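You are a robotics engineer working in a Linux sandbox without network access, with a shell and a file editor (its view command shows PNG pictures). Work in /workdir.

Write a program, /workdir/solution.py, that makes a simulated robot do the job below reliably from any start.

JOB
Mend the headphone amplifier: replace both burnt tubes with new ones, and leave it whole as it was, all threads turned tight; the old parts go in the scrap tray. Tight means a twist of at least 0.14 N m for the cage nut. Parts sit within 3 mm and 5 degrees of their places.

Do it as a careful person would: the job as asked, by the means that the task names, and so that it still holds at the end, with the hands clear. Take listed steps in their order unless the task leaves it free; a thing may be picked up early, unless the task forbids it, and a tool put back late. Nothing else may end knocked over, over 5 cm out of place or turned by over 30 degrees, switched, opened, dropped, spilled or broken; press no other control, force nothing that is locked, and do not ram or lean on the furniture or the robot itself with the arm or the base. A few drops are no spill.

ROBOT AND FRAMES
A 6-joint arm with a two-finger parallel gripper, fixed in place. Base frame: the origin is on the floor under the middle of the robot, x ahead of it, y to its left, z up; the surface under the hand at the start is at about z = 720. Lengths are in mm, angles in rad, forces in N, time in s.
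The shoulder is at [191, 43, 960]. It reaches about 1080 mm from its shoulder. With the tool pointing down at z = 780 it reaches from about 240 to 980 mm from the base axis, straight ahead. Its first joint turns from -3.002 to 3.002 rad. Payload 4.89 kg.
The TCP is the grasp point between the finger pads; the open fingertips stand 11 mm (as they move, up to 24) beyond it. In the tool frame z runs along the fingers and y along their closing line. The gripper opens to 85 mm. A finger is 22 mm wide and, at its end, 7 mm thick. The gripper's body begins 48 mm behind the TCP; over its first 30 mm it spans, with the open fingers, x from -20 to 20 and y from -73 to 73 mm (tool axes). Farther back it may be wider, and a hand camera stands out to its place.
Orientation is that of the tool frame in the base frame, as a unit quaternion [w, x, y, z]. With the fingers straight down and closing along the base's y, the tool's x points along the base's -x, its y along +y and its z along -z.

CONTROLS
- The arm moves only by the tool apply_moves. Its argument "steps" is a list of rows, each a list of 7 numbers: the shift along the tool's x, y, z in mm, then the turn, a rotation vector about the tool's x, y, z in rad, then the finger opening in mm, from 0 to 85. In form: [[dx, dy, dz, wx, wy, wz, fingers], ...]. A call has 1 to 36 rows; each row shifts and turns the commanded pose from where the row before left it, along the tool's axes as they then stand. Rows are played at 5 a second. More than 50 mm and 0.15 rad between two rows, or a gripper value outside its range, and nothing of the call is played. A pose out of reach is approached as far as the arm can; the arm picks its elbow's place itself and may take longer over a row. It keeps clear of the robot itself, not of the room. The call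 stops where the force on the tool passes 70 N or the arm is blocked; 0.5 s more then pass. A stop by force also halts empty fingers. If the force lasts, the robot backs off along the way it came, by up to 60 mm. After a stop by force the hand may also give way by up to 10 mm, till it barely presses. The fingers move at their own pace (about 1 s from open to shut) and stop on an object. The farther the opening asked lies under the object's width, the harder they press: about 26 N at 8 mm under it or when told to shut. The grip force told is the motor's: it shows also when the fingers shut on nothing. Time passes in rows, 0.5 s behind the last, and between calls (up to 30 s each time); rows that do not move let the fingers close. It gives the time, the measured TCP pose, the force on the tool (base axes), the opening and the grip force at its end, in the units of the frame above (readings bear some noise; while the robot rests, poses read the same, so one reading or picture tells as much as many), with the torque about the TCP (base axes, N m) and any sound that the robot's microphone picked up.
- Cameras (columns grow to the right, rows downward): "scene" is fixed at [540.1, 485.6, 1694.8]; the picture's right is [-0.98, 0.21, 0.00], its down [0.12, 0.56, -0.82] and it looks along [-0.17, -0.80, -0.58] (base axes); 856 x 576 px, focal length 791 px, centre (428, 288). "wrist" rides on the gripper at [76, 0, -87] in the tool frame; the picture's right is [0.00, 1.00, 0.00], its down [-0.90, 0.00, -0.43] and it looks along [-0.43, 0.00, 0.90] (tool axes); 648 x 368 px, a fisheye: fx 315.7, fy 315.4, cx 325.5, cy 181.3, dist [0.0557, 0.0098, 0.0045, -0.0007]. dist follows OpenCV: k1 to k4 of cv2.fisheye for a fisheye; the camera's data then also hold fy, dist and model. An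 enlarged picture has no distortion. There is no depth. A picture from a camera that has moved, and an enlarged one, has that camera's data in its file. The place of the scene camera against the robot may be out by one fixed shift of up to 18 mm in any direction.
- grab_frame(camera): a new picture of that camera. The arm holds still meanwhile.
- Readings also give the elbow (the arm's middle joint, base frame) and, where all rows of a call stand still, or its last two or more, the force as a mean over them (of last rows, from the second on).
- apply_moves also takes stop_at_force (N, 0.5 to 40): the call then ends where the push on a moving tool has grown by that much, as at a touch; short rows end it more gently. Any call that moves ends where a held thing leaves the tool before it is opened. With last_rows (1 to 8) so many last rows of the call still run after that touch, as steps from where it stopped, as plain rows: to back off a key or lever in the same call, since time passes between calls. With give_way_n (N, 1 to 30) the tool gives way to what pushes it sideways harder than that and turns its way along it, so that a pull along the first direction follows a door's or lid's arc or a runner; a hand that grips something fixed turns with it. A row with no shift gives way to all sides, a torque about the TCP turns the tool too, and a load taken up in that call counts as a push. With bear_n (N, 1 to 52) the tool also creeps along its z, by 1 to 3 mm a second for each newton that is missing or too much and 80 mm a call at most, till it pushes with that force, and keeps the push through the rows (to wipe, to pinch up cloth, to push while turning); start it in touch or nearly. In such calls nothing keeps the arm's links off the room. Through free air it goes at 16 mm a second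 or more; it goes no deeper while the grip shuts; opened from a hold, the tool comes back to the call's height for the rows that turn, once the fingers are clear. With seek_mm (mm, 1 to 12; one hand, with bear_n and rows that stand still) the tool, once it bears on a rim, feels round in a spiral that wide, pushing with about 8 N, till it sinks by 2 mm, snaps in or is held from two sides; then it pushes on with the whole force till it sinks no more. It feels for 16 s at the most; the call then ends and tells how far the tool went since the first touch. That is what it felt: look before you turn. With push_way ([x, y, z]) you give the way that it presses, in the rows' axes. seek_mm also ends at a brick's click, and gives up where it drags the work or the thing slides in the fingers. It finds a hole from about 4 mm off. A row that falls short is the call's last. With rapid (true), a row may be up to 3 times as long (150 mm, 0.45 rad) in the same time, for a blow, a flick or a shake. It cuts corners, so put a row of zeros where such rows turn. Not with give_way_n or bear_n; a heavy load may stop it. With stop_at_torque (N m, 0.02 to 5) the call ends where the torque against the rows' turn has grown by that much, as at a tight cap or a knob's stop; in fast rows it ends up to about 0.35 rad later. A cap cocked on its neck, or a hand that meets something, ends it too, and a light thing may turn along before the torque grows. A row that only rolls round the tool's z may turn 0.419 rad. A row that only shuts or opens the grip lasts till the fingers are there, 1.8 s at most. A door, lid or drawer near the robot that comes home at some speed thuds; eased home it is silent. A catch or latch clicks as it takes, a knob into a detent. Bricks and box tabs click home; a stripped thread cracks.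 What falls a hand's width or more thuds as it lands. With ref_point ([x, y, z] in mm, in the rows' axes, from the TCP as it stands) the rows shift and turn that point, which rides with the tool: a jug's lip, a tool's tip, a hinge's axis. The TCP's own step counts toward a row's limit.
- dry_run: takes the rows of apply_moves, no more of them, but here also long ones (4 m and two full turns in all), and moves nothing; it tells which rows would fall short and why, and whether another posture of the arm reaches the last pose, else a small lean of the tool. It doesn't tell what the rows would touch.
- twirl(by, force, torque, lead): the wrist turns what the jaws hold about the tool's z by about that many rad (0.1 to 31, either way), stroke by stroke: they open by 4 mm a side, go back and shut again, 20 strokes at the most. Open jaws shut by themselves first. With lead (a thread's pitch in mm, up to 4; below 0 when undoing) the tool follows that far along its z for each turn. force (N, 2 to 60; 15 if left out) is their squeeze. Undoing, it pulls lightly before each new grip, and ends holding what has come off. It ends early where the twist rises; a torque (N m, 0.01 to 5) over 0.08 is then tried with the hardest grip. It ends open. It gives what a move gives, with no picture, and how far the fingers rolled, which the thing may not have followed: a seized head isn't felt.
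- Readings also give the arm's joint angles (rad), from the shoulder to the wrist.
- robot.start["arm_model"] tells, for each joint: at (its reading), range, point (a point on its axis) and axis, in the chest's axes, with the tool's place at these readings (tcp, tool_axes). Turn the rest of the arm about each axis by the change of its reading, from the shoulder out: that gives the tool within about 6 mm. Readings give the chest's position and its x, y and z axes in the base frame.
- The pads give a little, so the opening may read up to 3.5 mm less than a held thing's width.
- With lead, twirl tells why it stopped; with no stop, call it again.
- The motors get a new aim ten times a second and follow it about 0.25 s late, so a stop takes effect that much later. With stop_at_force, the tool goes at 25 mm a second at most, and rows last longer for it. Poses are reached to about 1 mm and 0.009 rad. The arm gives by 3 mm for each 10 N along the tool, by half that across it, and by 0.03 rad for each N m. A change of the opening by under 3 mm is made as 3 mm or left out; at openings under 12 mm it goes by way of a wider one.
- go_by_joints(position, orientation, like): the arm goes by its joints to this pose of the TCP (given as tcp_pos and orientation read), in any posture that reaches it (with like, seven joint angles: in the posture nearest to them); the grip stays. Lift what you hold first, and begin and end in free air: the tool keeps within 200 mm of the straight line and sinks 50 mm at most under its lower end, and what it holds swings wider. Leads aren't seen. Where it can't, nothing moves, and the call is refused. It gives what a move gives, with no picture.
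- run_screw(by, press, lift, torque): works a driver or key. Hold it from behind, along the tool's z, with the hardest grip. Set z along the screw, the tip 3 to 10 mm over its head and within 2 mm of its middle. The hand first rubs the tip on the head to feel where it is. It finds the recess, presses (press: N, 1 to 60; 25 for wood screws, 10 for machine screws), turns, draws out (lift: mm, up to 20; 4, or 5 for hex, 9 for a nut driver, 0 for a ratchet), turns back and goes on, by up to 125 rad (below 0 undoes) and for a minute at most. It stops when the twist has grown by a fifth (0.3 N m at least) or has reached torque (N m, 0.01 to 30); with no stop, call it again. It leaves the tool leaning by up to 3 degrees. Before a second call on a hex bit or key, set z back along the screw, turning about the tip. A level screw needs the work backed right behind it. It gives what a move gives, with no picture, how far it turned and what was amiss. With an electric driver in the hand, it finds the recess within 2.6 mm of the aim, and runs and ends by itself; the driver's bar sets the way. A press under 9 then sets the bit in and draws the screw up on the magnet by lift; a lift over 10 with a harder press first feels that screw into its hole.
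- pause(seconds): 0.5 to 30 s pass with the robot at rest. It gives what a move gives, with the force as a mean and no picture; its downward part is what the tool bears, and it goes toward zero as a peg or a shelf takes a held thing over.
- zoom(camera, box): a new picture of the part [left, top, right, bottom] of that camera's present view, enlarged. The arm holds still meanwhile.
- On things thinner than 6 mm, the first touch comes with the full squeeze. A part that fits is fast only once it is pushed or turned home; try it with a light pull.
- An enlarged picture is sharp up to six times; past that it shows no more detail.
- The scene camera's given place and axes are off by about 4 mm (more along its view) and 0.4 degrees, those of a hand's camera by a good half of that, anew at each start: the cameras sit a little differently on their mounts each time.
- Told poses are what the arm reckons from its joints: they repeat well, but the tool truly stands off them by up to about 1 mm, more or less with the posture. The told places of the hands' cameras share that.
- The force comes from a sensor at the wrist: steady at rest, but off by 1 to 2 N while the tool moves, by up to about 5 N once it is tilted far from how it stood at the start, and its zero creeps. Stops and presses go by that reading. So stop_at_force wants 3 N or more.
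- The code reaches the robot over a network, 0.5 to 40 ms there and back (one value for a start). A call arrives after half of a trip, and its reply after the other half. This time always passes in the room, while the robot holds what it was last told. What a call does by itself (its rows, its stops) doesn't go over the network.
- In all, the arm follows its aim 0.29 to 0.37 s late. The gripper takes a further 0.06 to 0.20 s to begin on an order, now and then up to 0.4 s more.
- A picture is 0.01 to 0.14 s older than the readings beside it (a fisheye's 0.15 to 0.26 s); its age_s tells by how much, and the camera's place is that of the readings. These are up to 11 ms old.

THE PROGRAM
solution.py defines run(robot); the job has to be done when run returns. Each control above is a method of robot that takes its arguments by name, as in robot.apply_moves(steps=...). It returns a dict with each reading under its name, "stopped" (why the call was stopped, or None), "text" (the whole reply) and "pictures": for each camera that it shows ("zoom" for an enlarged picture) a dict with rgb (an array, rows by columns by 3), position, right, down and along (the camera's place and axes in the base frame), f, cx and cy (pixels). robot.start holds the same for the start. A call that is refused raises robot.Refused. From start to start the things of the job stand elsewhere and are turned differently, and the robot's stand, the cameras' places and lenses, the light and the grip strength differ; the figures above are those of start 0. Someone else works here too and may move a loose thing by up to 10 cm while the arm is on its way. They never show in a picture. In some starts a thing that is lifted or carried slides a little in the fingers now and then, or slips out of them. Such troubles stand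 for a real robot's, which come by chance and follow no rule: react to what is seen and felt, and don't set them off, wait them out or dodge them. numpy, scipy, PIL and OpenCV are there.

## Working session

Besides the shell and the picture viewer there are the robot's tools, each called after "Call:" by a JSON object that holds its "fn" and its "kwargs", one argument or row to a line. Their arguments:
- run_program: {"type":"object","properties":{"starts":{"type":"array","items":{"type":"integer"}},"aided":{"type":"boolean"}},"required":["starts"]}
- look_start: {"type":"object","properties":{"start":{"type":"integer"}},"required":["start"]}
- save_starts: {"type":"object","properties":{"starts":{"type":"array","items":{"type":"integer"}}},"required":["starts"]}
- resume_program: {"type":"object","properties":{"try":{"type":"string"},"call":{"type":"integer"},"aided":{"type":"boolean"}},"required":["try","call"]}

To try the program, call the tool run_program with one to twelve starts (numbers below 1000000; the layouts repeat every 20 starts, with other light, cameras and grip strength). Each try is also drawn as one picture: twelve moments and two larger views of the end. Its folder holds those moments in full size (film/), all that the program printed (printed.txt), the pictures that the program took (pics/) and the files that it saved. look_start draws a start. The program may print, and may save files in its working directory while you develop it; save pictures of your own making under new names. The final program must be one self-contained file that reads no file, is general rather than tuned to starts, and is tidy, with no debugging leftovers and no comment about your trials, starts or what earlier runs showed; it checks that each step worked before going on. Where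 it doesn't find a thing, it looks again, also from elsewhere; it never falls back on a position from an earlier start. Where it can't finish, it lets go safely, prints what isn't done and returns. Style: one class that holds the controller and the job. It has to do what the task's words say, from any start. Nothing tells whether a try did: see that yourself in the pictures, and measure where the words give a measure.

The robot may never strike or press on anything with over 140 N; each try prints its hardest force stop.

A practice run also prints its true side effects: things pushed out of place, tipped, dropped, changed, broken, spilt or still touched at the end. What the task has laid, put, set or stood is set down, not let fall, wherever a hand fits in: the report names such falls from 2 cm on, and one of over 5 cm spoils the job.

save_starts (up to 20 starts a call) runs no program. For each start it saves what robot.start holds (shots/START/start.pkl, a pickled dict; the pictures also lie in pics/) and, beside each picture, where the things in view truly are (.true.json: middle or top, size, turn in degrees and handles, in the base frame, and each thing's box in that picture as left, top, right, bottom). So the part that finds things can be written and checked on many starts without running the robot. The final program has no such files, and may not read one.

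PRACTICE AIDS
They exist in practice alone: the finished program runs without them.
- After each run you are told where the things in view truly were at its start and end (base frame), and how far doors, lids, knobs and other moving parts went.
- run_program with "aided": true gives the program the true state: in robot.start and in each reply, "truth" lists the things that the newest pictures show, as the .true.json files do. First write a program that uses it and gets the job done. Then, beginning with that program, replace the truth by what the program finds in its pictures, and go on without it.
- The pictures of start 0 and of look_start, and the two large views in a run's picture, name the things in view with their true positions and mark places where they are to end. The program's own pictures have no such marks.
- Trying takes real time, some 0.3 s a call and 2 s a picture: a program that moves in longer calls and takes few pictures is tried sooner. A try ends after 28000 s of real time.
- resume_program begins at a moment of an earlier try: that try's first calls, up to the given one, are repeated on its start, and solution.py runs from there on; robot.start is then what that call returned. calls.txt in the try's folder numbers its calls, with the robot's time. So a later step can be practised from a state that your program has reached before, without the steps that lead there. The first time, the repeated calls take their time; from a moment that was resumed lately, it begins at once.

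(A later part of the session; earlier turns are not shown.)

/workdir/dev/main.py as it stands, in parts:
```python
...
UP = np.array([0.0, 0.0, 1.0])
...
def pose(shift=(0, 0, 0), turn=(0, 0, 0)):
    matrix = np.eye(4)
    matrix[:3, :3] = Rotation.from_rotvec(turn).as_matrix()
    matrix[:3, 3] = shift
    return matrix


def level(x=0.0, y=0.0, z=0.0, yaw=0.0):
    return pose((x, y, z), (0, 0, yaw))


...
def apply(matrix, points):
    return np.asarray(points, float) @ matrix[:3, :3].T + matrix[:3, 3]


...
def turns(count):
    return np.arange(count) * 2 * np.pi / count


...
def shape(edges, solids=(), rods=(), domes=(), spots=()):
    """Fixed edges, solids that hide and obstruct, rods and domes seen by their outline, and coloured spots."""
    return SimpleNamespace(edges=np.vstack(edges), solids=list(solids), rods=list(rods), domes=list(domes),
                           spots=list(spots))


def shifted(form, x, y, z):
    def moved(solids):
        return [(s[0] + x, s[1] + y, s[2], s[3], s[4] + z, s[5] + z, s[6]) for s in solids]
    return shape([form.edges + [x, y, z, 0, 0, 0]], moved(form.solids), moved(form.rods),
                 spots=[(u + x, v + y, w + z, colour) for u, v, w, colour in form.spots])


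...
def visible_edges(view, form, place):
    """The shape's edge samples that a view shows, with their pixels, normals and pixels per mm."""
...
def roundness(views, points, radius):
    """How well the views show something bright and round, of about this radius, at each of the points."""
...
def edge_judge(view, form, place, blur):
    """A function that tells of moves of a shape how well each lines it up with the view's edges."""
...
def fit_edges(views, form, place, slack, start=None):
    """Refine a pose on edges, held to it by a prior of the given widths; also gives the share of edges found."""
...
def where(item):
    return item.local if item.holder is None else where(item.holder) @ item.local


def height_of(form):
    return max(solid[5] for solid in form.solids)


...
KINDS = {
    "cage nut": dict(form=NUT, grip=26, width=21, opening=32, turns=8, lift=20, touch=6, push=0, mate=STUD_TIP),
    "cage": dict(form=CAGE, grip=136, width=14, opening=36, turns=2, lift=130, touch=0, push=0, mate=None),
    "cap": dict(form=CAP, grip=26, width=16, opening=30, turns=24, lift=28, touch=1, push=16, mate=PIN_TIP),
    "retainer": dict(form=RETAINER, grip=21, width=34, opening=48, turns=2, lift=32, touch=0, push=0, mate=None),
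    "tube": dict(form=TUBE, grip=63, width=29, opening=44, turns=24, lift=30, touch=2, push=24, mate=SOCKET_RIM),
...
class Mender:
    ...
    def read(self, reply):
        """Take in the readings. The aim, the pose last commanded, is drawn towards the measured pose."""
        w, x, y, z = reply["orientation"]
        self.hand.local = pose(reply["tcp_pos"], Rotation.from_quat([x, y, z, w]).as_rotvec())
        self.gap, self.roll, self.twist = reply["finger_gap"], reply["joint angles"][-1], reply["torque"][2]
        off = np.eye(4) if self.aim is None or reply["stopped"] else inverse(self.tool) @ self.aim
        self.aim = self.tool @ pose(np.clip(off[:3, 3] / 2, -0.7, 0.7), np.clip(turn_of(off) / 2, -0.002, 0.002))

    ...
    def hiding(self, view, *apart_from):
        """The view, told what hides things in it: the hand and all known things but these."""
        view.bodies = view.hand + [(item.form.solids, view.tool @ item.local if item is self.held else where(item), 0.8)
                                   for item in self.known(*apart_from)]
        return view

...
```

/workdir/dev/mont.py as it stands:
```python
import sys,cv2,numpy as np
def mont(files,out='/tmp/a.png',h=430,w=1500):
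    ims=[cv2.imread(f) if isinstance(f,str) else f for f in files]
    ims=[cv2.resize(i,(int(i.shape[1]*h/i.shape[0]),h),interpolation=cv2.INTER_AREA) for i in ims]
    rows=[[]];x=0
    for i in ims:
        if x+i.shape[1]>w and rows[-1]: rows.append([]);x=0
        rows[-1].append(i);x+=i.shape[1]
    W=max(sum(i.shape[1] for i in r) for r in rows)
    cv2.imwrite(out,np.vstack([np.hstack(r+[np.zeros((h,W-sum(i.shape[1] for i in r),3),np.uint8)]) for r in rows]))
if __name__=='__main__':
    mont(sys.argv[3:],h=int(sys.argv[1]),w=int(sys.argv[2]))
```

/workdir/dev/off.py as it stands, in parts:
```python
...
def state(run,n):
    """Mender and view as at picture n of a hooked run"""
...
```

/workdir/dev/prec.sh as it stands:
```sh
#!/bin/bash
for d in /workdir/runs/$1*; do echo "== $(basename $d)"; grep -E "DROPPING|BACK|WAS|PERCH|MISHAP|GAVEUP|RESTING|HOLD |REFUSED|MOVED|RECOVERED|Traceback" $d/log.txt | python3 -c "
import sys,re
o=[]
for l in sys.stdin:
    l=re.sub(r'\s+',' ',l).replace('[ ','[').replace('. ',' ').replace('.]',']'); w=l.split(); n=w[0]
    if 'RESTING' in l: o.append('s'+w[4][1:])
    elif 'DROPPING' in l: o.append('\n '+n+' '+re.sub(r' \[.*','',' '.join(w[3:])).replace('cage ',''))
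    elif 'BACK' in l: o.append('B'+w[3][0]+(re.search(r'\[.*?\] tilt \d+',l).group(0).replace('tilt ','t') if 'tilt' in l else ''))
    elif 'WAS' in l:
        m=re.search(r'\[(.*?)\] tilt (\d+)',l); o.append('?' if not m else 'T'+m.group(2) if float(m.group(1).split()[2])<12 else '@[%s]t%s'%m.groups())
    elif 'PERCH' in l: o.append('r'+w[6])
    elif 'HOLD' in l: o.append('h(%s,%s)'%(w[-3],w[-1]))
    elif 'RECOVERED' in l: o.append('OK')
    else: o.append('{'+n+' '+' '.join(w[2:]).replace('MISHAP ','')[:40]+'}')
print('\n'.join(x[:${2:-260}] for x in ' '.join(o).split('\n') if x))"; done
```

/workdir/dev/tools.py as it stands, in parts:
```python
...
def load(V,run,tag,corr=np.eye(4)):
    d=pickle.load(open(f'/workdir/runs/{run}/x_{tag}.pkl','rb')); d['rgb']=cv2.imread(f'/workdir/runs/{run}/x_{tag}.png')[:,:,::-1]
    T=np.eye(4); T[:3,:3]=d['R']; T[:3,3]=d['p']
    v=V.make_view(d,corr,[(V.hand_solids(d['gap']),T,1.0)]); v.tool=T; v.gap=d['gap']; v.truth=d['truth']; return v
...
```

Call:
{"fn": "run_program", "kwargs": {
  "starts": [47,2,5,10,13,16],
  "aided": true
}}

```text
start 47: the program ran to its end; ended at 2135 s after 1019 calls; force stops 0; side effects: none; picture: runs/023_start47/film.png
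truly, at the start (base frame, mm): headphone amplifier middle [578.0, 222.0, 802.0], turned -91.0 degrees; tube retainer middle [544.0, 223.0, 848.0], turned -91.0 degrees; tube cage middle [544.0, 223.0, 833.0], turned -91.0 degrees; new tube middle [765.0, 115.0, 770.0], turned -48.0 degrees; new tube middle [814.0, 159.0, 770.0], turned -48.0 degrees; retainer cap middle [544.0, 293.0, 860.0], turned -91.0 degrees; retainer cap middle [543.0, 153.0, 860.0], turned -91.0 degrees; cage nut middle [545.0, 322.0, 885.0], turned -91.0 degrees; cage nut middle [542.0, 124.0, 885.0], turned -91.0 degrees; burnt tube middle [544.0, 255.0, 807.0], turned -91.0 degrees; burnt tube middle [543.0, 191.0, 807.0], turned -91.0 degrees; scrap tray top [376.0, 572.0, 724.0], turned -67.0 degrees
truly, at the end (base frame, mm): headphone amplifier middle [578.0, 222.0, 802.0], turned -91.0 degrees; tube retainer middle [543.0, 223.0, 848.0], turned -90.0 degrees; tube cage middle [329.0, 741.0, 786.0], turned 15.0 degrees; new tube middle [765.0, 115.0, 770.0], turned -48.0 degrees; new tube middle [814.0, 159.0, 770.0], turned -48.0 degrees; retainer cap middle [588.0, 12.0, 727.0], turned -142.0 degrees; retainer cap middle [700.0, 30.0, 727.0], turned -112.0 degrees; cage nut middle [409.0, 349.0, 727.0], turned -172.0 degrees; cage nut middle [636.0, 39.0, 730.0], turned 146.0 degrees; burnt tube middle [544.0, 255.0, 807.0], turned -91.0 degrees; burnt tube middle [543.0, 191.0, 807.0], turned -91.0 degrees; tube stand middle [790.0, 137.0, 730.0], turned -48.0 degrees; folded tour t-shirt middle [829.0, -78.0, 772.0], turned -45.0 degrees; folded tour t-shirt middle [825.0, -80.0, 751.0], turned -44.0 degrees; folded tour t-shirt middle [829.0, -84.0, 730.0], turned -46.0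 degrees; amplifier leaflet middle [736.0, 444.0, 853.0], turned -44.0 degrees
Trying again: the cage nut was not found.
Trying again: the cage nut was not found.
Trying again: the jaws did not get hold of the cap.

start 2: the program ran to its end; ended at 1553 s after 774 calls; force stops 0; side effects: none; picture: runs/023_start2/film.png
truly, at the start (base frame, mm): headphone amplifier middle [655.0, 544.0, 802.0], turned -73.0 degrees; tube retainer middle [622.0, 535.0, 848.0], turned -73.0 degrees; tube cage middle [622.0, 535.0, 833.0], turned -73.0 degrees; new tube middle [836.0, 389.0, 770.0], turned -44.0 degrees; new tube middle [882.0, 436.0, 770.0], turned -44.0 degrees; cage nut middle [594.0, 629.0, 885.0], turned -73.0 degrees; cage nut middle [651.0, 440.0, 885.0], turned -73.0 degrees; burnt tube middle [613.0, 565.0, 807.0], turned -73.0 degrees; burnt tube middle [631.0, 504.0, 807.0], turned -73.0 degrees; scrap tray top [455.0, 840.0, 724.0], turned -44.0 degrees
truly, at the end (base frame, mm): headphone amplifier middle [655.0, 544.0, 802.0], turned -73.0 degrees; tube retainer middle [622.0, 535.0, 848.0], turned -73.0 degrees; tube cage middle [411.0, 530.0, 786.0], turned -60.0 degrees; new tube middle [836.0, 389.0, 770.0], turned -44.0 degrees; new tube middle [882.0, 436.0, 770.0], turned -44.0 degrees; retainer cap middle [550.0, 360.0, 727.0], turned -99.0 degrees; retainer cap middle [675.0, 487.0, 773.0], turned -72.0 degrees; cage nut middle [689.0, 319.0, 727.0], turned -53.0 degrees; cage nut middle [620.0, 311.0, 727.0], turned -69.0 degrees; burnt tube middle [613.0, 565.0, 807.0], turned -73.0 degrees; burnt tube middle [632.0, 504.0, 807.0], turned -73.0 degrees; scrap tray top [455.0, 840.0, 724.0], turned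 -44.0 degrees; tube stand middle [859.0, 412.0, 730.0], turned -44.0 degrees; amplifier leaflet middle [850.0, 724.0, 853.0], turned -49.0 degrees; folded tour t-shirt middle [899.0, 205.0, 772.0], turned -45.0 degrees; folded tour t-shirt middle [895.0, 203.0, 751.0], turned -44.0 degrees
Trying again: the jaws did not get hold of the cage nut.
Trying again: the jaws did not get hold of the cage nut.
Trying again: the jaws did not get hold of the cap.
Trying again: the jaws did not get hold of the cap.

start 5: the program ran to its end; ended at 1651 s after 781 calls; force stops 0; side effects: none; picture: runs/023_start5/film.png
truly, at the start (base frame, mm): headphone amplifier middle [500.0, -544.0, 802.0], turned -101.0 degrees; tube retainer middle [467.0, -537.0, 848.0], turned -101.0 degrees; tube cage middle [467.0, -537.0, 833.0], turned -101.0 degrees; new tube middle [340.0, -781.0, 770.0], turned -131.0 degrees; new tube middle [390.0, -825.0, 770.0], turned -131.0 degrees; retainer cap middle [479.0, -469.0, 860.0], turned -101.0 degrees; cage nut middle [485.0, -440.0, 885.0], turned -101.0 degrees; cage nut middle [449.0, -635.0, 885.0], turned -101.0 degrees; burnt tube middle [472.0, -506.0, 807.0], turned -101.0 degrees; burnt tube middle [461.0, -569.0, 807.0], turned -101.0 degrees; scrap tray top [778.0, -381.0, 724.0], turned -137.0 degrees
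truly, at the end (base frame, mm): headphone amplifier middle [500.0, -544.0, 802.0], turned -100.0 degrees; tube retainer middle [466.0, -537.0, 848.0], turned -100.0 degrees; tube cage middle [292.0, -569.0, 786.0], turned -105.0 degrees; new tube middle [390.0, -825.0, 770.0], turned -131.0 degrees; retainer cap middle [670.0, -459.0, 727.0], turned -115.0 degrees; retainer cap middle [490.0, -331.0, 727.0], turned -102.0 degrees; cage nut middle [549.0, -329.0, 727.0], turned -64.0 degrees; cage nut middle [611.0, -309.0, 727.0], turned 85.0 degrees; burnt tube middle [472.0, -506.0, 807.0], turned -100.0 degrees; burnt tube middle [461.0, -569.0, 807.0], turned -100.0 degrees; scrap tray top [778.0, -381.0, 724.0], turned -137.0 degrees; scrap tray middle [778.0, -381.0, 734.0], turned -137.0 degrees; tour t-shirt middle [765.0, -182.0, 757.0], its own corners (two of the hem, then the upper outer ends) [[699.0, -235.0, 722.0], [751.0, -158.0, 722.0], [849.0, -242.0, 721.0], [672.0, -170.0, 721.0]], the middle of its top edge [876.0, -169.0, 727.0], 17% lying open
Trying again: the cage nut is not where it should be.

start 10: the program ran to its end; ended at 3070 s after 1419 calls; force stops 0; side effects: none; picture: runs/023_start10/film.png
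truly, at the start (base frame, mm): headphone amplifier middle [508.0, 599.0, 802.0], turned -41.0 degrees; tube retainer middle [486.0, 573.0, 848.0], turned -41.0 degrees; tube cage middle [486.0, 573.0, 833.0], turned -41.0 degrees; new tube middle [712.0, 411.0, 770.0], turned -35.0 degrees; new tube middle [750.0, 465.0, 770.0], turned -35.0 degrees; cage nut middle [411.0, 638.0, 885.0], turned -41.0 degrees; cage nut middle [561.0, 508.0, 885.0], turned -41.0 degrees; burnt tube middle [461.0, 594.0, 807.0], turned -41.0 degrees; burnt tube middle [510.0, 552.0, 807.0], turned -41.0 degrees; scrap tray top [338.0, 896.0, 724.0], turned -54.0 degrees
truly, at the end (base frame, mm): headphone amplifier middle [508.0, 599.0, 802.0], turned -41.0 degrees; tube retainer middle [485.0, 573.0, 848.0], turned -40.0 degrees; tube cage middle [252.0, 629.0, 786.0], turned -105.0 degrees; new tube middle [712.0, 411.0, 770.0], turned -35.0 degrees; new tube middle [750.0, 465.0, 770.0], turned -35.0 degrees; retainer cap middle [432.0, 617.0, 866.0], turned 69.0 degrees; retainer cap middle [606.0, 435.0, 728.0], turned -70.0 degrees; cage nut middle [410.0, 451.0, 727.0], turned -128.0 degrees; cage nut middle [459.0, 401.0, 727.0], turned -70.0 degrees; burnt tube middle [461.0, 594.0, 807.0], turned -41.0 degrees; burnt tube middle [510.0, 552.0, 807.0], turned -41.0 degrees; scrap tray top [338.0, 896.0, 724.0], turned -54.0 degrees; amplifier leaflet middle [704.0, 778.0, 853.0], turned -42.0 degrees; tube stand middle [731.0, 438.0, 730.0], turned -35.0 degrees; scrap tray middle [338.0, 896.0, 734.0], turned -54.0 degrees
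Trying again: the jaws did not get hold of the cap.
Trying again: the jaws did not get hold of the cap.
Trying again: the jaws did not get hold of the cap.
Trying again: the jaws did not get hold of the cap.
Trying again: the jaws did not get hold of the cap.
Trying again: the jaws did not get hold of the cap.

start 13: the program ran to its end; ended at 1527 s after 751 calls; force stops 0; side effects: none; picture: runs/023_start13/film.png
truly, at the start (base frame, mm): headphone amplifier middle [459.0, -408.0, 802.0], turned -168.0 degrees; tube retainer middle [452.0, -375.0, 848.0], turned -168.0 degrees; tube cage middle [452.0, -375.0, 833.0], turned -168.0 degrees; new tube middle [344.0, -721.0, 770.0], turned -128.0 degrees; new tube middle [396.0, -761.0, 770.0], turned -128.0 degrees; cage nut middle [548.0, -353.0, 885.0], turned -168.0 degrees; cage nut middle [355.0, -396.0, 885.0], turned -168.0 degrees; burnt tube middle [483.0, -368.0, 807.0], turned -168.0 degrees; burnt tube middle [420.0, -382.0, 807.0], turned -168.0 degrees; scrap tray top [773.0, -327.0, 724.0], turned -134.0 degrees; folded tour t-shirt middle [170.0, -793.0, 772.0], turned -135.0 degrees; folded tour t-shirt middle [168.0, -789.0, 751.0], turned -134.0 degrees
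truly, at the end (base frame, mm): headphone amplifier middle [459.0, -408.0, 802.0], turned -167.0 degrees; tube retainer middle [452.0, -375.0, 848.0], turned -168.0 degrees; tube cage middle [420.0, -600.0, 786.0], turned 180.0 degrees; new tube middle [344.0, -721.0, 770.0], turned -128.0 degrees; new tube middle [396.0, -761.0, 770.0], turned -128.0 degrees; retainer cap middle [639.0, -240.0, 727.0], turned 167.0 degrees; retainer cap middle [200.0, -591.0, 727.0], turned -170.0 degrees; cage nut middle [589.0, -219.0, 727.0], turned 170.0 degrees; cage nut middle [250.0, -482.0, 727.0], turned -67.0 degrees; burnt tube middle [483.0, -368.0, 807.0], turned -167.0 degrees; burnt tube middle [420.0, -382.0, 807.0], turned -167.0 degrees; scrap tray top [773.0, -327.0, 724.0], turned -134.0 degrees; folded tour t-shirt middle [168.0, -789.0, 751.0], turned -134.0 degrees; folded tour t-shirt middle [170.0, -793.0, 772.0], turned -135.0 degrees; folded tour t-shirt middle [164.0, -794.0, 730.0], turned -136.0 degrees; tube stand middle [370.0, -741.0, 730.0], turned -128.0 degrees
Trying again: the cage nut is not where it should be.

start 16: the program ran to its end; ended at 2048 s after 965 calls; force stops 0; side effects: none; picture: runs/023_start16/film.png
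truly, at the start (base frame, mm): headphone amplifier middle [776.0, -4.0, 802.0], turned -127.0 degrees; tube retainer middle [749.0, 16.0, 848.0], turned -127.0 degrees; tube cage middle [749.0, 16.0, 833.0], turned -127.0 degrees; new tube middle [823.0, -265.0, 770.0], turned -87.0 degrees; new tube middle [889.0, -261.0, 770.0], turned -87.0 degrees; cage nut middle [809.0, 95.0, 885.0], turned -127.0 degrees; cage nut middle [689.0, -62.0, 885.0], turned -127.0 degrees; burnt tube middle [769.0, 42.0, 807.0], turned -127.0 degrees; burnt tube middle [730.0, -9.0, 807.0], turned -127.0 degrees; scrap tray top [875.0, 325.0, 724.0], turned -116.0 degrees
truly, at the end (base frame, mm): headphone amplifier middle [776.0, -4.0, 802.0], turned -127.0 degrees; tube retainer middle [748.0, 18.0, 858.0], turned -128.0 degrees; tube cage middle [650.0, 161.0, 786.0], turned -120.0 degrees; new tube middle [823.0, -265.0, 770.0], turned -87.0 degrees; new tube middle [889.0, -261.0, 770.0], turned -87.0 degrees; retainer cap middle [680.0, -191.0, 727.0], turned 168.0 degrees; retainer cap middle [631.0, -230.0, 727.0], turned -147.0 degrees; cage nut middle [622.0, -170.0, 727.0], turned -113.0 degrees; burnt tube middle [768.0, 42.0, 807.0], turned -127.0 degrees; burnt tube middle [730.0, -9.0, 807.0], turned -127.0 degrees; scrap tray top [875.0, 325.0, 724.0], turned -116.0 degrees; folded tour t-shirt middle [727.0, -439.0, 751.0], turned -89.0 degrees; folded tour t-shirt middle [731.0, -441.0, 772.0], turned -90.0 degrees; tube stand middle [856.0, -263.0, 730.0], turned -87.0 degrees; folded tour t-shirt middle [727.0, -445.0, 730.0], turned -91.0 degrees
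Trying again: the cage nut was not found.
Trying again: the cage nut was not found.
Trying again: the jaws did not get hold of the cap.
Trying again: the jaws did not get hold of the cap.
```

```bash
cd /workdir; dev/prec.sh 023
```

```text
== 023_start10
 66 nut low h 29 BT[-100 2 171] t0 OK 
 100 nut high h 71 BT[-99 1 171] t0 OK 
 192 nut low h 18 BT[99 1 171] t0 OK 
 226 nut any h 52 BF[49 -1 165] t2 s.26 r[0] s.77 @[49 -1 165]t2 h(0.00,964) s.86 T0 OK 
 346 cap low h 19 BF[-53 -7 140] t87 s.28 r[0] s.46 s.25 s.50 s.22 s.49 s.25 s.30 s.20 s.30 @[-53 -7 140]t87 h(0.00,736) {459 the jaws did not get hold of the cap} BF[-53 -7 140] t87 s.30 r[0] s.48 s.25 s.51 s.20 s.50 s.24 s.33 s.21 s.13 @[-53 -7 140]t87 h(0.0
 712 cap high h 45 BF[-69 -1 146] t21 s.29 r[0] s.39 s.23 s.51 s.27 s.52 s.24 s.30 s.20 s.22 @[-69 -1 146]t21 h(0.30,917) {825 the jaws did not get hold of the cap} BF[-70 -0 146] t19 s.29 r[0] s.40 s.28 s.46 s.24 s.49 s.26 s.30 s.26 s.19 @[-70 -0 146]t19 h(0.
 1064 cap low h 28 BT[70 1 141] t0 OK 
 1088 cap any h 59 BF[181 -24 8] t87 s.49 s.46 s.28 s.43 s.29 s.33 s.23 s.50 s.14 s.17 T87 h(0.00,727) {1201 the jaws did not get hold of the cap} BF[181 -24 8] t87 s.49 s.46 s.28 s.55 s.28 s.49 s.26 s.31 s.22 s.10 T87 h(0.55,1079) {1313 the jaws did not get h
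== 023_start13
 63 nut low h 24 BT[-99 0 171] t0 OK 
 92 nut high h 72 BF[-67 -23 165] t180 s.21 r[0] s.59 s.25 s.21 s.27 s.21 s.23 s.20 s.27 s.22 @[-67 -23 165]t180 h(0.80,2381) s.55 s.27 s.19 s.25 s.31 s.20 s.27 s.08 s.25 s.25 T90 h(0.80,583) s.84 T0 OK {343 the cage nut is not where it should be} BF[-169 -120
 430 nut low h 17 BT[99 -0 171] t0 OK 
 456 nut any h 70 BF[57 -16 165] t2 s.24 r[0] s.81 @[57 -16 165]t2 h(0.00,701) s.87 T0 OK 
 573 cap low h 15 BT[-70 1 141] t0 OK 
 595 cap high h 76 BT[-70 1 141] t0 OK 
 636 cap low h 16 BT[69 0 141] t0 OK 
 660 cap any h 78 BF[41 -28 53] t0 s.32 r[0] s.80 @[41 -28 53]t0 h(0.77,3201) s.87 T0 OK
== 023_start16
 71 nut low h 24 BT[-99 0 171] t0 OK 
 102 nut high h 69 BF[-160 -2 10] t54 s.34 s.26 s.16 s.29 s.17 s.21 s.16 s.24 s.27 s.25 {209 the cage nut was not found} T54 BF[-160 -2 10] t54 s.36 s.31 s.17 s.28 s.17 s.16 s.15 s.29 s.18 s.21 {315 the cage nut was not found} T54 BF[-160 -2 10] t54 s.33 s.27 
 472 nut low h 15 BT[98 0 171] t0 OK 
 501 nut any h 53 BF[262 102 7] t0 s.86 T0 OK 
 573 cap low h 14 BT[-71 -1 141] t0 OK 
 597 cap high h 52 BT[-71 1 141] t0 OK 
 635 cap low h 21 BT[69 1 141] t0 OK 
 658 cap any h 72 BF[33 36 53] t0 s.34 r[0] s.61 @[33 36 53]t0 h(0.30,6180) {704 the jaws did not get hold of the cap} BF[33 36 53] t0 s.33 r[0] s.57 s.25 s.45 s.20 s.14 s.19 s.50 s.28 s.21 @[33 36 53]t0 h(0.30,8118) {813 the jaws did not get hold of the cap} 
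== 023_start2
 66 nut low h 11 BT[-99 -0 171] t0 OK 
 97 nut high h 65 BF[-83 7 168] t90 s.22 r[0] s.60 s.14 s.22 s.24 s.21 s.17 s.19 s.17 s.13 @[-83 7 168]t90 h(0.80,1560) s.85 T0 OK 
 301 nut low h 20 BT[99 -1 171] t0 OK 
 329 nut any h 72 BF s.84 T0 h(0.55,2241) {352 the jaws did not get hold of the cage nu} BF[142 29 7] t0 s.82 T0 h(0.80,2309) {384 the jaws did not get hold of the cage nu} BF[142 33 7] t0 s.83 T0 h(0.80,2479) s.85 T0 OK 
 487 cap low h 16 BT[-71 -0 141] t0 OK 
 509 cap high h 54 BT[-71 -0 141] t0 OK 
 549 cap low h 15 BT[70 -1 141] t0 OK 
 571 cap any h 70 BF[61 36 53] t0 s.28 r[0] s.68 @[61 36 53]t0 h(0.30,6058) {617 the jaws did not get hold of the cap} BF[61 36 53] t0 s.27 r[0] s.60 s.18 s.51 s.22 s.46 s.23 s.33 s.20 s.26 @[61 36 53]t0 h(0.30,8087) {726 the jaws did not get hold of the cap} 
== 023_start47
 66 nut low h 14 BT[-100 -2 171] t0 OK 
 95 nut high h 55 BF[-134 -282 10] t90 s.62 T90 h(0.80,1270) s.85 T0 OK 
 223 nut low h 28 BT[98 -3 171] t0 OK 
 256 nut any h 50 BF[182 92 10] t54 s.31 s.28 s.26 s.16 s.35 s.26 s.21 s.17 s.23 s.24 {363 the cage nut was not found} T54 BF[182 92 10] t54 s.30 s.32 s.24 s.18 s.34 s.25 s.23 s.16 s.22 s.24 {469 the cage nut was not found} T54 BF[182 92 10] t54 s.32 s.30 s.25
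 608 cap low h 13 BT[-71 -2 141] t0 OK 
 630 cap high h 75 BF[-68 1 146] t26 s.30 r[0] s.37 s.26 s.37 s.33 s.26 s.14 s.40 s.21 s.18 @[-68 1 146]t26 h(0.00,727) {743 the jaws did not get hold of the cap} BF[-68 -0 146] t24 s.31 r[0] s.40 s.24 s.39 s.32 s.29 s.20 s.39 s.18 s.22 @[-68 -0 146]t24 h(0.00
 906 cap low h 15 BT[69 -2 141] t0 OK 
 928 cap any h 50 BF[62 57 103] t0 s.32 r[0] s.80 @[62 57 103]t0 h(0.00,702) s.83 T0 OK
== 023_start5
 66 nut low h 12 BF[-97 -1 172] t7 s.24 r[0] s.59 s.28 s.37 s.28 s.23 s.22 s.32 s.34 s.06 @[-97 -1 172]t7 h(0.00,964) s.87 T0 OK 
 214 nut high h 42 BT[-100 2 171] t0 OK 
 295 nut low h 25 BF[108 -19 167] t92 s.21 r[0] s.52 s.13 s.39 s.28 s.44 s.14 s.21 s.26 s.05 @[108 -19 167]t92 h(0.77,1060) s.87 T0 OK 
 446 nut any h 51 BF[149 0 7] t0 s.85 T0 h(0.30,3735) s.86 T0 OK {507 the cage nut is not where it should be} BF[-251 101 7] t0 s.87 T0 h(0.30,265) s.87 T0 
 602 cap low h 26 BT[-70 1 141] t0 OK 
 625 cap high h 64 BT[-70 1 141] t0 OK 
 665 cap low h 29 BT[70 2 141] t0 OK 
 689 cap any h 68 BF[42 -38 53] t0 s.29 r[0] s.74 @[42 -38 53]t0 h(0.30,1192) s.87 T0 OK
```

```bash
cd /workdir && for x in "023_start10 346 400" "023_start10 1088 1125" "023_start10 712 760" "023_start16 102 135"; do set -- $x; echo "== $x"; awk -v a=$2 -v b=$3 '$1>=a && $1<=b' runs/$1/log.txt | grep -E "RESTING|PERCH|BACK|fit v|DROPP" | cut -c1-140; done; ls runs/023_start10/v03[5-9]*.jpg | sed 's/.*\///' | tr '\n' ' '
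```

```text
== 023_start10 346 400
 346  629.3 DROPPING cap low h 19 [0. 0.]
 357  647.7  fit v357 n83 q0.14 (435.1 616.6 856.4 y-40.8 t1.4) d [2.47 1.26 2.36] [-1.4  0.1 -0. ] col 0.24
 357  647.7  BACK False amp [-53.  -7. 140.] tilt 87 [849.0, 871.0]
 373  675.3   RESTING share 0.28 [499.24 839.08 728.  ] [-0.74  0.67 -0.  ]
 381  694.7   PERCH views 381 rank [0] d 0.9 cap [441.0, 601.0, 860.0] 87
 389  709.6   RESTING share 0.46 [437.2  606.97 860.  ] [ 0.49 -0.87  0.  ]
 397  730.2   RESTING share 0.25 [136.31 713.15 720.  ] [0. 0. 1.]
== 023_start10 1088 1125
1088 2304.6 DROPPING cap any h 59 [ 27. -10.]
1099 2321.8  fit v1099 n54 q0.11 (539.1 527.1 848.6 y-40.8 t0.4) d [-0.29  1.6  -5.41] [-0.31 -0.25 -0.  ] col 0.06
1099 2321.8  BACK False amp [181. -24.   8.] tilt 87 [717.0, 739.0]
1115 2348.4   RESTING share 0.49 [597.93 429.97 728.  ] [0.89 0.45 0.  ]
== 023_start10 712 760
 712 1476.2 DROPPING cap high h 45 [-0.  0.]
 723 1492.7  fit v723 n83 q0.29 (432.2 617.0 857.5 y-40.8 t0.6) d [ 0.02 -0.25  3.53] [ 0.56 -0.2  -0.  ] col 0.58
 723 1492.7  BACK False amp [-69.  -1. 146.] tilt 21 [856.0, 876.0]
 739 1519.7   RESTING share 0.29 [498.14 837.69 728.  ] [-0.63  0.78 -0.  ]
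 747 1539.1   PERCH views 747 rank [0] d 7.2 cap [432.0, 616.0, 866.0] 21
 755 1553.8   RESTING share 0.39 [430.95 611.92 852.  ] [-0. -0.  1.]
== 023_start16 102 135
 102  179.4 DROPPING cage nut high h 69 [ 0. -0.]
 113  196.4  fit v113 n96 q0.06 (808.8 95.5 888.5 y-127.4 t0.4) d [-0.62 -0.11  5.48] [-0.34 -0.11 -0.  ] col 0.14
 113  196.4  BACK False amp [-160.   -2.   10.] tilt 54 [714.0, 746.0]
 129  223.1   RESTING share 0.34 [846.63 143.23 731.  ] [-0.69  0.73 -0.  ]
v0351.jpg v0353.jpg v0355.jpg v0357.jpg v0359.jpg v0361.jpg v0363.jpg v0365.jpg v0367.jpg v0369.jpg v0371.jpg v0373.jpg v0375.jpg v0377.jpg v0379.jpg v0381.jpg v0383.jpg v0385.jpg v0387.jpg v0389.jpg v0391.jpg v0393.jpg v0395.jpg v0397.jpg v0399.jpg 
```

```bash
cd /workdir && cat > /tmp/vs.py <<'EOF'
import sys,cv2,glob,numpy as np
out,cols,size=sys.argv[1],int(sys.argv[2]),int(sys.argv[3]); tiles=[]
for a in sys.argv[4:]:
    run,n=a.split(':'); n=int(n)
    fs=[f for f in sorted(glob.glob(f'/workdir/runs/{run}/v*.jpg')) if int(f[-8:-4])<=n][-4:]
    for f in fs:
        im=cv2.imread(f); h,w=im.shape[:2]; im=im[h//4:3*h//4,w//4:3*w//4]; t=cv2.resize(im,(size,size),interpolation=cv2.INTER_AREA)
        cv2.putText(t,f'{run.split("start")[1]}:{f[-8:-4]}',(3,14),0,.5,(0,255,255),1); tiles.append(t)
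cv2.imwrite(out,np.vstack([np.hstack(tiles[i:i+cols]) for i in range(0,len(tiles),cols)]))
EOF
grep -E "RESTING share 0.[45]" runs/023_start10/log.txt | head -3; python3 /tmp/vs.py /tmp/a.png 8 200 023_start10:389 023_start10:1115 023_start10:755 023_start16:129 023_start10:405 023_start10:421
```

```text
 389  709.6   RESTING share 0.46 [437.2  606.97 860.  ] [ 0.49 -0.87  0.  ]
 405  750.5   RESTING share 0.50 [507.78 545.08 852.  ] [-0.  0.  1.]
 421  790.3   RESTING share 0.49 [459.61 598.03 852.  ] [-0.  0.  1.]
```

View /tmp/a.png

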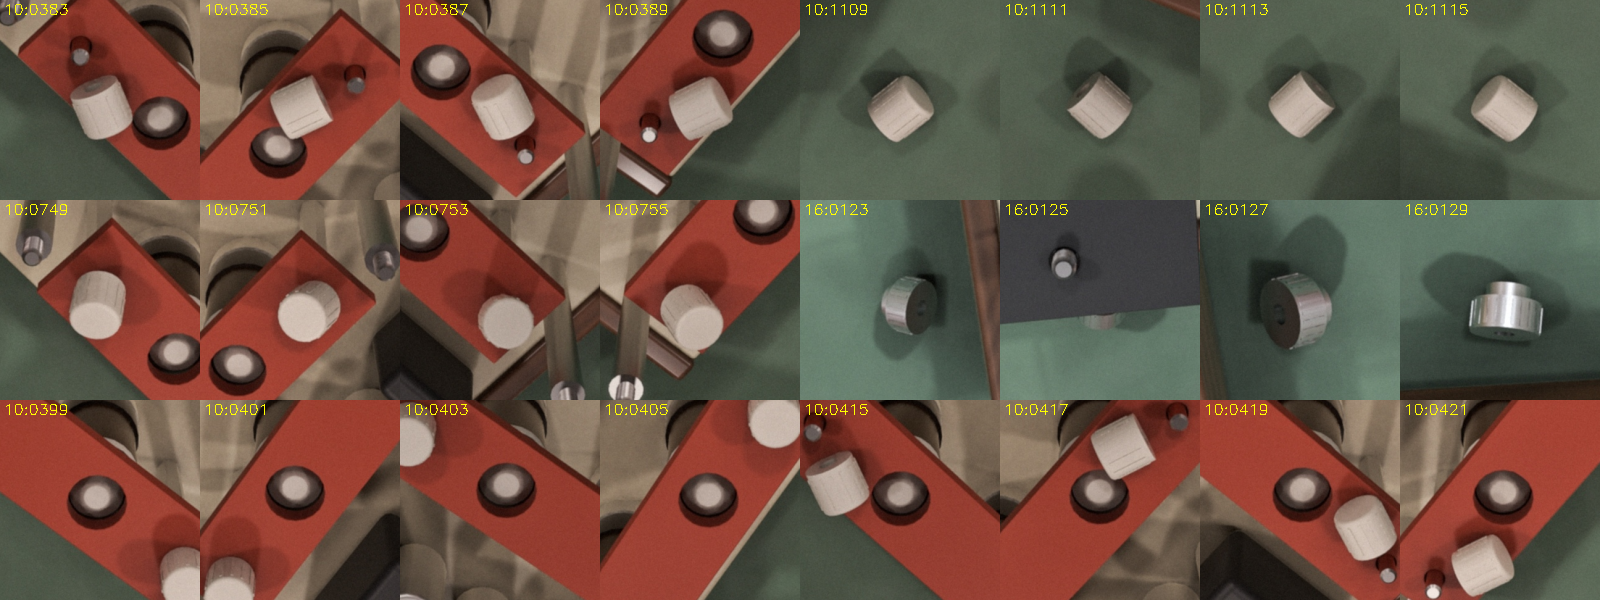

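```bash
cd /workdir && nproc && cat > /tmp/ds.py <<'EOF'
import sys,re,glob,pickle,numpy as np
sys.path.insert(0,'/workdir/dev')
from off import *
out=[]
for f in sorted(glob.glob('/workdir/runs/02[023]_*/log.txt')):
    run=f.split('/')[-2]; nums=sorted(int(x[-8:-4]) for x in glob.glob(f'/workdir/runs/{run}/v*.pkl')); kind=None; seen=set()
    for l in open(f):
        if '> locate_small' in l: kind='cage nut' if 'nut' in l else 'cap'
        if 'RESTING' not in l: continue
        n=int(l.split()[0]); ns=[k for k in nums if k<=n][-4:]
        vals=[float(x) for x in re.findall(r'-?\d+\.\d*',l.split('share')[1])]; old=vals[0]; foot=np.array(vals[1:4]); ax=np.array(vals[4:7])
        S=[pickle.load(open(f'/workdir/runs/{run}/v{k:04d}.pkl','rb')) for k in ns]
        A=np.zeros((3,3)); b=np.zeros(3)
        for s in S:
            p=np.array(s['pic']['position']); a=np.array(s['pic']['along']); a/=np.linalg.norm(a); M=np.eye(3)-np.outer(a,a); A+=M; b+=M@p
        spot=np.linalg.solve(A,b)
        m,_=state(run,ns[-1]); tops=[720.]+[where(i)[2,3]+s[5] for i in m.known() for s in i.form.solids if not s[6] and min(s[2:4])>10]
        z=min(tops,key=lambda z:abs(z+8-(foot+7.5*ax)[2])); spot[2]=z
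        known=[apply(where(t),(0,0,7.5)) for t in m.known() if t.name==kind]
        T=[t for s in S for t in s['truth'] if t['name'].endswith(kind) and 'centre' in t and np.linalg.norm(np.array(t['centre'])-spot-8*UP)<13]
        key=(kind,*np.round(spot/4))
        if key in seen and not T: continue
        if T and (key,T[0]['tilt'],T[0]['yaw']) in seen: continue
        seen.add(key)
        if T: seen.add((key,T[0]['tilt'],T[0]['yaw']))
        out.append(dict(run=run,ns=ns,kind=kind,spot=spot,old=old,truth=T[0] if T else None,oldax=ax))
pickle.dump(out,open('/tmp/ds.pkl','wb')); print(len(out),sum(o['truth'] is not None for o in out))
from collections import Counter
print(Counter((o['kind'],int(round(o['truth']['tilt']/10)*10)) for o in out if o['truth']))
print([ (np.array(o['truth']['centre'])-o['spot']).round() for o in out if o['truth']][:8])
EOF
python3 /tmp/ds.py
```

```text
2
293 63
Counter({('cap', 0): 18, ('cage nut', 0): 17, ('cage nut', 90): 7, ('cap', 90): 7, ('cap', 20): 7, ('cap', 180): 2, ('cage nut', 50): 2, ('cage nut', 180): 1, ('cap', 30): 1, ('cage nut', 10): 1})
[array([-3.,  1.,  7.]), array([10.,  2.,  6.]), array([9., 2., 7.]), array([ -0., -10.,   7.]), array([  4., -11.,   8.]), array([0., 2., 6.]), array([2., 0., 6.]), array([3., 1., 7.])]
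```

```bash
cd /workdir && python3 - <<'EOF'
s=open('/tmp/ds.py').read()
s=s.replace("spot=np.linalg.solve(A,b)","spot=np.median([s['tool'][:3,3]-60*s['tool'][:3,0] for s in S],0)").replace("<13]","<17]")
open('/tmp/ds.py','w').write(s)
EOF
python3 /tmp/ds.py
cat > /tmp/r2.py <<'EOF'
import sys,re,time,pickle; sys.path.insert(0,'/workdir/dev')
from off import *
def resting2(views, form, near, K=5):
    middle, radius = height_of(form) / 2, form.solids[0][2]
    form = shifted(form, 0, 0, -middle)
    points = apply(near, np.mgrid[-9:9.1:1.5, -9:9.1:1.5, 6:17:2].reshape(3, -1).T)
    centre = points[roundness(views, points, radius + 1).argmax()]
    moves = np.c_[np.mgrid[-3:3.1:1.5, -3:3.1:1.5, -3:3.1:1.5].reshape(3, -1).T, np.zeros((125, 3))]
    starts = []
    for tilt in np.linspace(0, np.pi, 8):
        for yaw in turns(max(1, int(14 * np.sin(tilt)))):
            place = level(*centre, yaw) @ pose(turn=(tilt, 0, 0))
            scores = sum(edge_judge(view, form, place, 0.8)(moves) for view in views)
            starts.append((scores.max(), place @ pose(moves[scores.argmax(), :3])))
    found = []
    for _, place in sorted(starts, key=lambda start: -start[0])[:K]:
        for place in (place, place @ pose(turn=(np.pi, 0, 0))):
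            for _ in range(2):
                place, share = fit_edges(views, form, place, [3, 3, 3, 0.3, 0.3, 0])
            count = sum(len(visible_edges(view, form, place)[0]) for view in views)
            found.append(((share - 0.4) * count, share * count / max(count, 100), place))
    _, share, place = max(found, key=lambda one: one[0])
    x, y, z = place[:3, 2]
    return share, level(*place[:3, 3], np.arctan2(x, -y)) @ pose(turn=(np.arccos(z), 0, 0)) @ level(z=-middle)
def load(o):
    vs=[]
    for n in o['ns']: m,v=state(o['run'],n); vs.append(m.hiding(v))
    return vs,KINDS[o['kind']]['form']
def test(o,fn=resting2):
    vs,form=load(o); t=time.time(); q,P=fn(vs,form,level(*o['spot'])); c=apply(P,(0,0,7.5))
    return q,c,np.degrees(np.arccos(P[2,2])),P,time.time()-t
if __name__=='__main__':
    D=pickle.load(open('/tmp/ds.pkl','rb')); k=int(sys.argv[1])
    for i,o in enumerate(D):
        if o['truth'] and i%2==k:
            q,c,tilt,P,t=test(o); T=o['truth']
            print(i,o['run'],o['kind'][-3:],'z%.0f'%(o['spot'][2]-720),'old %.2f new %.2f'%(o['old'],q),'err',(c-T['centre']).round(1),'tilt %.0f/%d'%(tilt,T['tilt']),'%.1fs'%t,flush=True)
EOF
export OMP_NUM_THREADS=1; (python3 /tmp/r2.py 0 > /tmp/o0.txt & python3 /tmp/r2.py 1 > /tmp/o1.txt; wait); sort -n /tmp/o0.txt /tmp/o1.txt | grep -v "/0 " ; echo; sort -n /tmp/o0.txt /tmp/o1.txt | grep "/0 " | awk '{print $8, $(NF-1)}' | tr '\n' ';'
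```

```text
281 90
Counter({('cage nut', 0): 32, ('cap', 0): 24, ('cap', 90): 9, ('cage nut', 90): 8, ('cap', 20): 7, ('cap', 180): 3, ('cage nut', 50): 3, ('cage nut', 10): 2, ('cage nut', 180): 1, ('cap', 30): 1})
[array([-2.,  0.,  7.]), array([-2.,  0.,  7.]), array([-1.,  1.,  7.]), array([-1.,  1.,  7.]), array([-2.,  0.,  7.]), array([-0.,  2.,  6.]), array([-0.,  1.,  7.]), array([ 0., -2.,  7.])]
5 020_start13 nut z4 old 0.61 new 0.30 err [0.4 2.2 2.8] tilt 75/90 8.1s
9 020_start13 cap z0 old 0.90 new 0.70 err [-0.2  0.2  1.2] tilt 179/180 9.7s
10 020_start13 cap z0 old 0.48 new 0.48 err [ 0.9 -0.2 -0.2] tilt 83/87 9.5s
12 020_start14 nut z4 old 0.69 new 0.30 err [ 0.2  1.8 -0.7] tilt 104/90 10.1s
13 020_start14 nut z4 old 0.60 new 0.32 err [ 1.6 -0.9 -1.8] tilt 75/90 10.1s
21 020_start16 cap z0 old 0.91 new 0.81 err [-0.7  0.1  0.8] tilt 179/180 9.4s
22 020_start16 cap z0 old 0.48 new 0.56 err [-1.6  0.3  0.2] tilt 83/87 9.6s
23 020_start16 cap z0 old 0.89 new 0.86 err [-0.9 -0.2  1.2] tilt 180/180 9.6s
24 020_start16 cap z0 old 0.48 new 0.55 err [-1.  -0.3 -0.1] tilt 83/87 9.9s
25 020_start16 cap z0 old 0.50 new 0.61 err [-0.3  0.1  0.3] tilt 83/87 10.0s
28 020_start18 nut z4 old 0.67 new 0.33 err [ 0.9  3.6 -0.1] tilt 106/90 9.9s
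29 020_start18 nut z4 old 0.64 new 0.32 err [-1.7  3.9  5.6] tilt 73/90 10.1s
76 023_start10 nut z157 old 0.77 new 0.70 err [-0.5 -1.7  0. ] tilt 2/2 10.0s
79 023_start10 cap z132 old 0.46 new 0.54 err [-0.6 -0.5  0.4] tilt 83/87 9.5s
94 023_start10 cap z132 old 0.48 new 0.55 err [-0.3 -1.2  0.9] tilt 83/87 9.3s
100 023_start10 cap z132 old 0.39 new 0.85 err [-0.3 -0.6 -1. ] tilt 21/21 9.2s
102 023_start10 cap z132 old 0.40 new 0.76 err [-0.1 -1.5 -1.5] tilt 19/19 9.5s
104 023_start10 cap z132 old 0.41 new 0.79 err [ 0.  -1.3 -1.5] tilt 18/18 9.7s
106 023_start10 cap z0 old 0.49 new 0.58 err [-1.4 -1.4 -0.6] tilt 84/87 9.4s
107 023_start10 cap z132 old 0.43 new 0.80 err [ 0.1 -1.3 -1.7] tilt 18/18 9.3s
110 023_start10 cap z0 old 0.49 new 0.55 err [-1.  -1.3 -0.2] tilt 94/87 9.2s
111 023_start10 cap z132 old 0.46 new 0.81 err [-0.  -1.2 -1.7] tilt 18/17 9.3s
115 023_start10 cap z0 old 0.47 new 0.46 err [-0.5 -1.1  0.2] tilt 97/87 9.2s
116 023_start10 cap z132 old 0.46 new 0.70 err [-0.1 -1.  -0.7] tilt 19/17 9.4s
119 023_start13 nut z157 old 0.59 new 0.40 err [ 0.8  0.2 -5.3] tilt 1/180 9.9s
128 023_start13 nut z4 old 0.55 new 0.26 err [-1.   0.8 -2. ] tilt 29/90 9.5s
141 023_start13 nut z157 old 0.81 new 0.60 err [-0.3  0.4 -0.3] tilt 2/2 9.8s
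146 023_start16 nut z4 old 0.34 new 0.61 err [-1.2  0.1 -0.6] tilt 54/54 9.7s
208 023_start47 nut z4 old 0.62 new 0.26 err [ 0.1 -0.2 -3. ] tilt 4/90 10.1s
210 023_start47 nut z0 old 0.31 new 0.57 err [ 1.3 -1.  -1. ] tilt 54/54 9.7s
224 023_start47 nut z0 old 0.32 new 0.62 err [ 1.4 -0.9 -1.4] tilt 54/54 9.7s
230 023_start47 cap z132 old 0.37 new 0.74 err [ 1.2  0.2 -1. ] tilt 27/26 9.4s
240 023_start47 cap z132 old 0.40 new 0.84 err [ 2.2  0.3 -1.4] tilt 25/24 9.5s
253 023_start5 nut z157 old 0.59 new 0.83 err [-1.6 -0.4 -0.8] tilt 7/7 9.9s
255 023_start5 nut z157 old 0.37 new 0.81 err [-1.5 -0.4 -0.8] tilt 7/7 10.0s
264 023_start5 nut z157 old 0.52 new 0.34 err [-1.9 -2.6 -2.6] tilt 78/92 9.8s

0.73 0/0;0.73 0/0;0.82 0/0;0.81 1/0;0.77 0/0;0.72 1/0;0.81 0/0;0.70 1/0;0.76 0/0;0.90 0/0;0.78 1/0;0.83 1/0;0.89 0/0;0.86 0/0;0.77 0/0;0.80 0/0;0.87 0/0;0.92 0/0;0.78 1/0;0.82 1/0;0.84 1/0;0.85 0/0;0.78 2/0;0.78 1/0;0.80 0/0;0.77 1/0;0.78 0/0;0.81 1/0;0.54 1/0;0.57 1/0;0.58 1/0;0.53 4/0;0.51 2/0;0.72 0/0;0.62 2/0;0.74 0/0;0.71 0/0;0.81 1/0;0.76 0/0;0.77 1/0;0.69 1/0;0.65 3/0;0.71 1/0;0.76 1/0;0.74 2/0;0.77 0/0;0.79 0/0;0.77 1/0;0.80 2/0;0.74 0/0;0.86 0/0;0.73 0/0;0.78 4/0;0.80 1/0;
```

```bash
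cd /workdir; ls; ls dev; wc -l dev/main.py; cat dev/mk.sh; cat /tmp/r2.py
```

```text
__pycache__
dev
pics
runs
shots
solution.py
start0
__pycache__
base.py
d2.py
dims.py
droppics.py
drops.py
drops2.py
e1.py
e2.py
e3.py
e4.py
e5.py
e6.py
ed.py
hook.py
lg.sh
main.py
main_009.py
main_010.py
main_017.py
main_018.py
main_020.py
main_021.py
main_022.py
mk.sh
mon.py
mon.sh
mont.py
off.py
perch.py
prec.sh
rec.sh
scen.py
small.py
sum.sh
tools.py
vis.py
x1.py
1552 dev/main.py
#!/bin/bash
cd /workdir; if [ "$1" = final ]; then cp dev/main.py solution.py; else cat dev/main.py dev/hook.py ${1:+dev/$1.py} > solution.py; fi; python3 -m py_compile solution.py && wc -l solution.py
import sys,re,time,pickle; sys.path.insert(0,'/workdir/dev')
from off import *
def resting2(views, form, near, K=5):
    middle, radius = height_of(form) / 2, form.solids[0][2]
    form = shifted(form, 0, 0, -middle)
    points = apply(near, np.mgrid[-9:9.1:1.5, -9:9.1:1.5, 6:17:2].reshape(3, -1).T)
    centre = points[roundness(views, points, radius + 1).argmax()]
    moves = np.c_[np.mgrid[-3:3.1:1.5, -3:3.1:1.5, -3:3.1:1.5].reshape(3, -1).T, np.zeros((125, 3))]
    starts = []
    for tilt in np.linspace(0, np.pi, 8):
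        for yaw in turns(max(1, int(14 * np.sin(tilt)))):
            place = level(*centre, yaw) @ pose(turn=(tilt, 0, 0))
            scores = sum(edge_judge(view, form, place, 0.8)(moves) for view in views)
            starts.append((scores.max(), place @ pose(moves[scores.argmax(), :3])))
    found = []
    for _, place in sorted(starts, key=lambda start: -start[0])[:K]:
        for place in (place, place @ pose(turn=(np.pi, 0, 0))):
            for _ in range(2):
                place, share = fit_edges(views, form, place, [3, 3, 3, 0.3, 0.3, 0])
            count = sum(len(visible_edges(view, form, place)[0]) for view in views)
            found.append(((share - 0.4) * count, share * count / max(count, 100), place))
    _, share, place = max(found, key=lambda one: one[0])
    x, y, z = place[:3, 2]
    return share, level(*place[:3, 3], np.arctan2(x, -y)) @ pose(turn=(np.arccos(z), 0, 0)) @ level(z=-middle)
def load(o):
    vs=[]
    for n in o['ns']: m,v=state(o['run'],n); vs.append(m.hiding(v))
    return vs,KINDS[o['kind']]['form']
def test(o,fn=resting2):
    vs,form=load(o); t=time.time(); q,P=fn(vs,form,level(*o['spot'])); c=apply(P,(0,0,7.5))
    return q,c,np.degrees(np.arccos(P[2,2])),P,time.time()-t
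if __name__=='__main__':
    D=pickle.load(open('/tmp/ds.pkl','rb')); k=int(sys.argv[1])
    for i,o in enumerate(D):
        if o['truth'] and i%2==k:
            q,c,tilt,P,t=test(o); T=o['truth']
            print(i,o['run'],o['kind'][-3:],'z%.0f'%(o['spot'][2]-720),'old %.2f new %.2f'%(o['old'],q),'err',(c-T['centre']).round(1),'tilt %.0f/%d'%(tilt,T['tilt']),'%.1fs'%t,flush=True)
```

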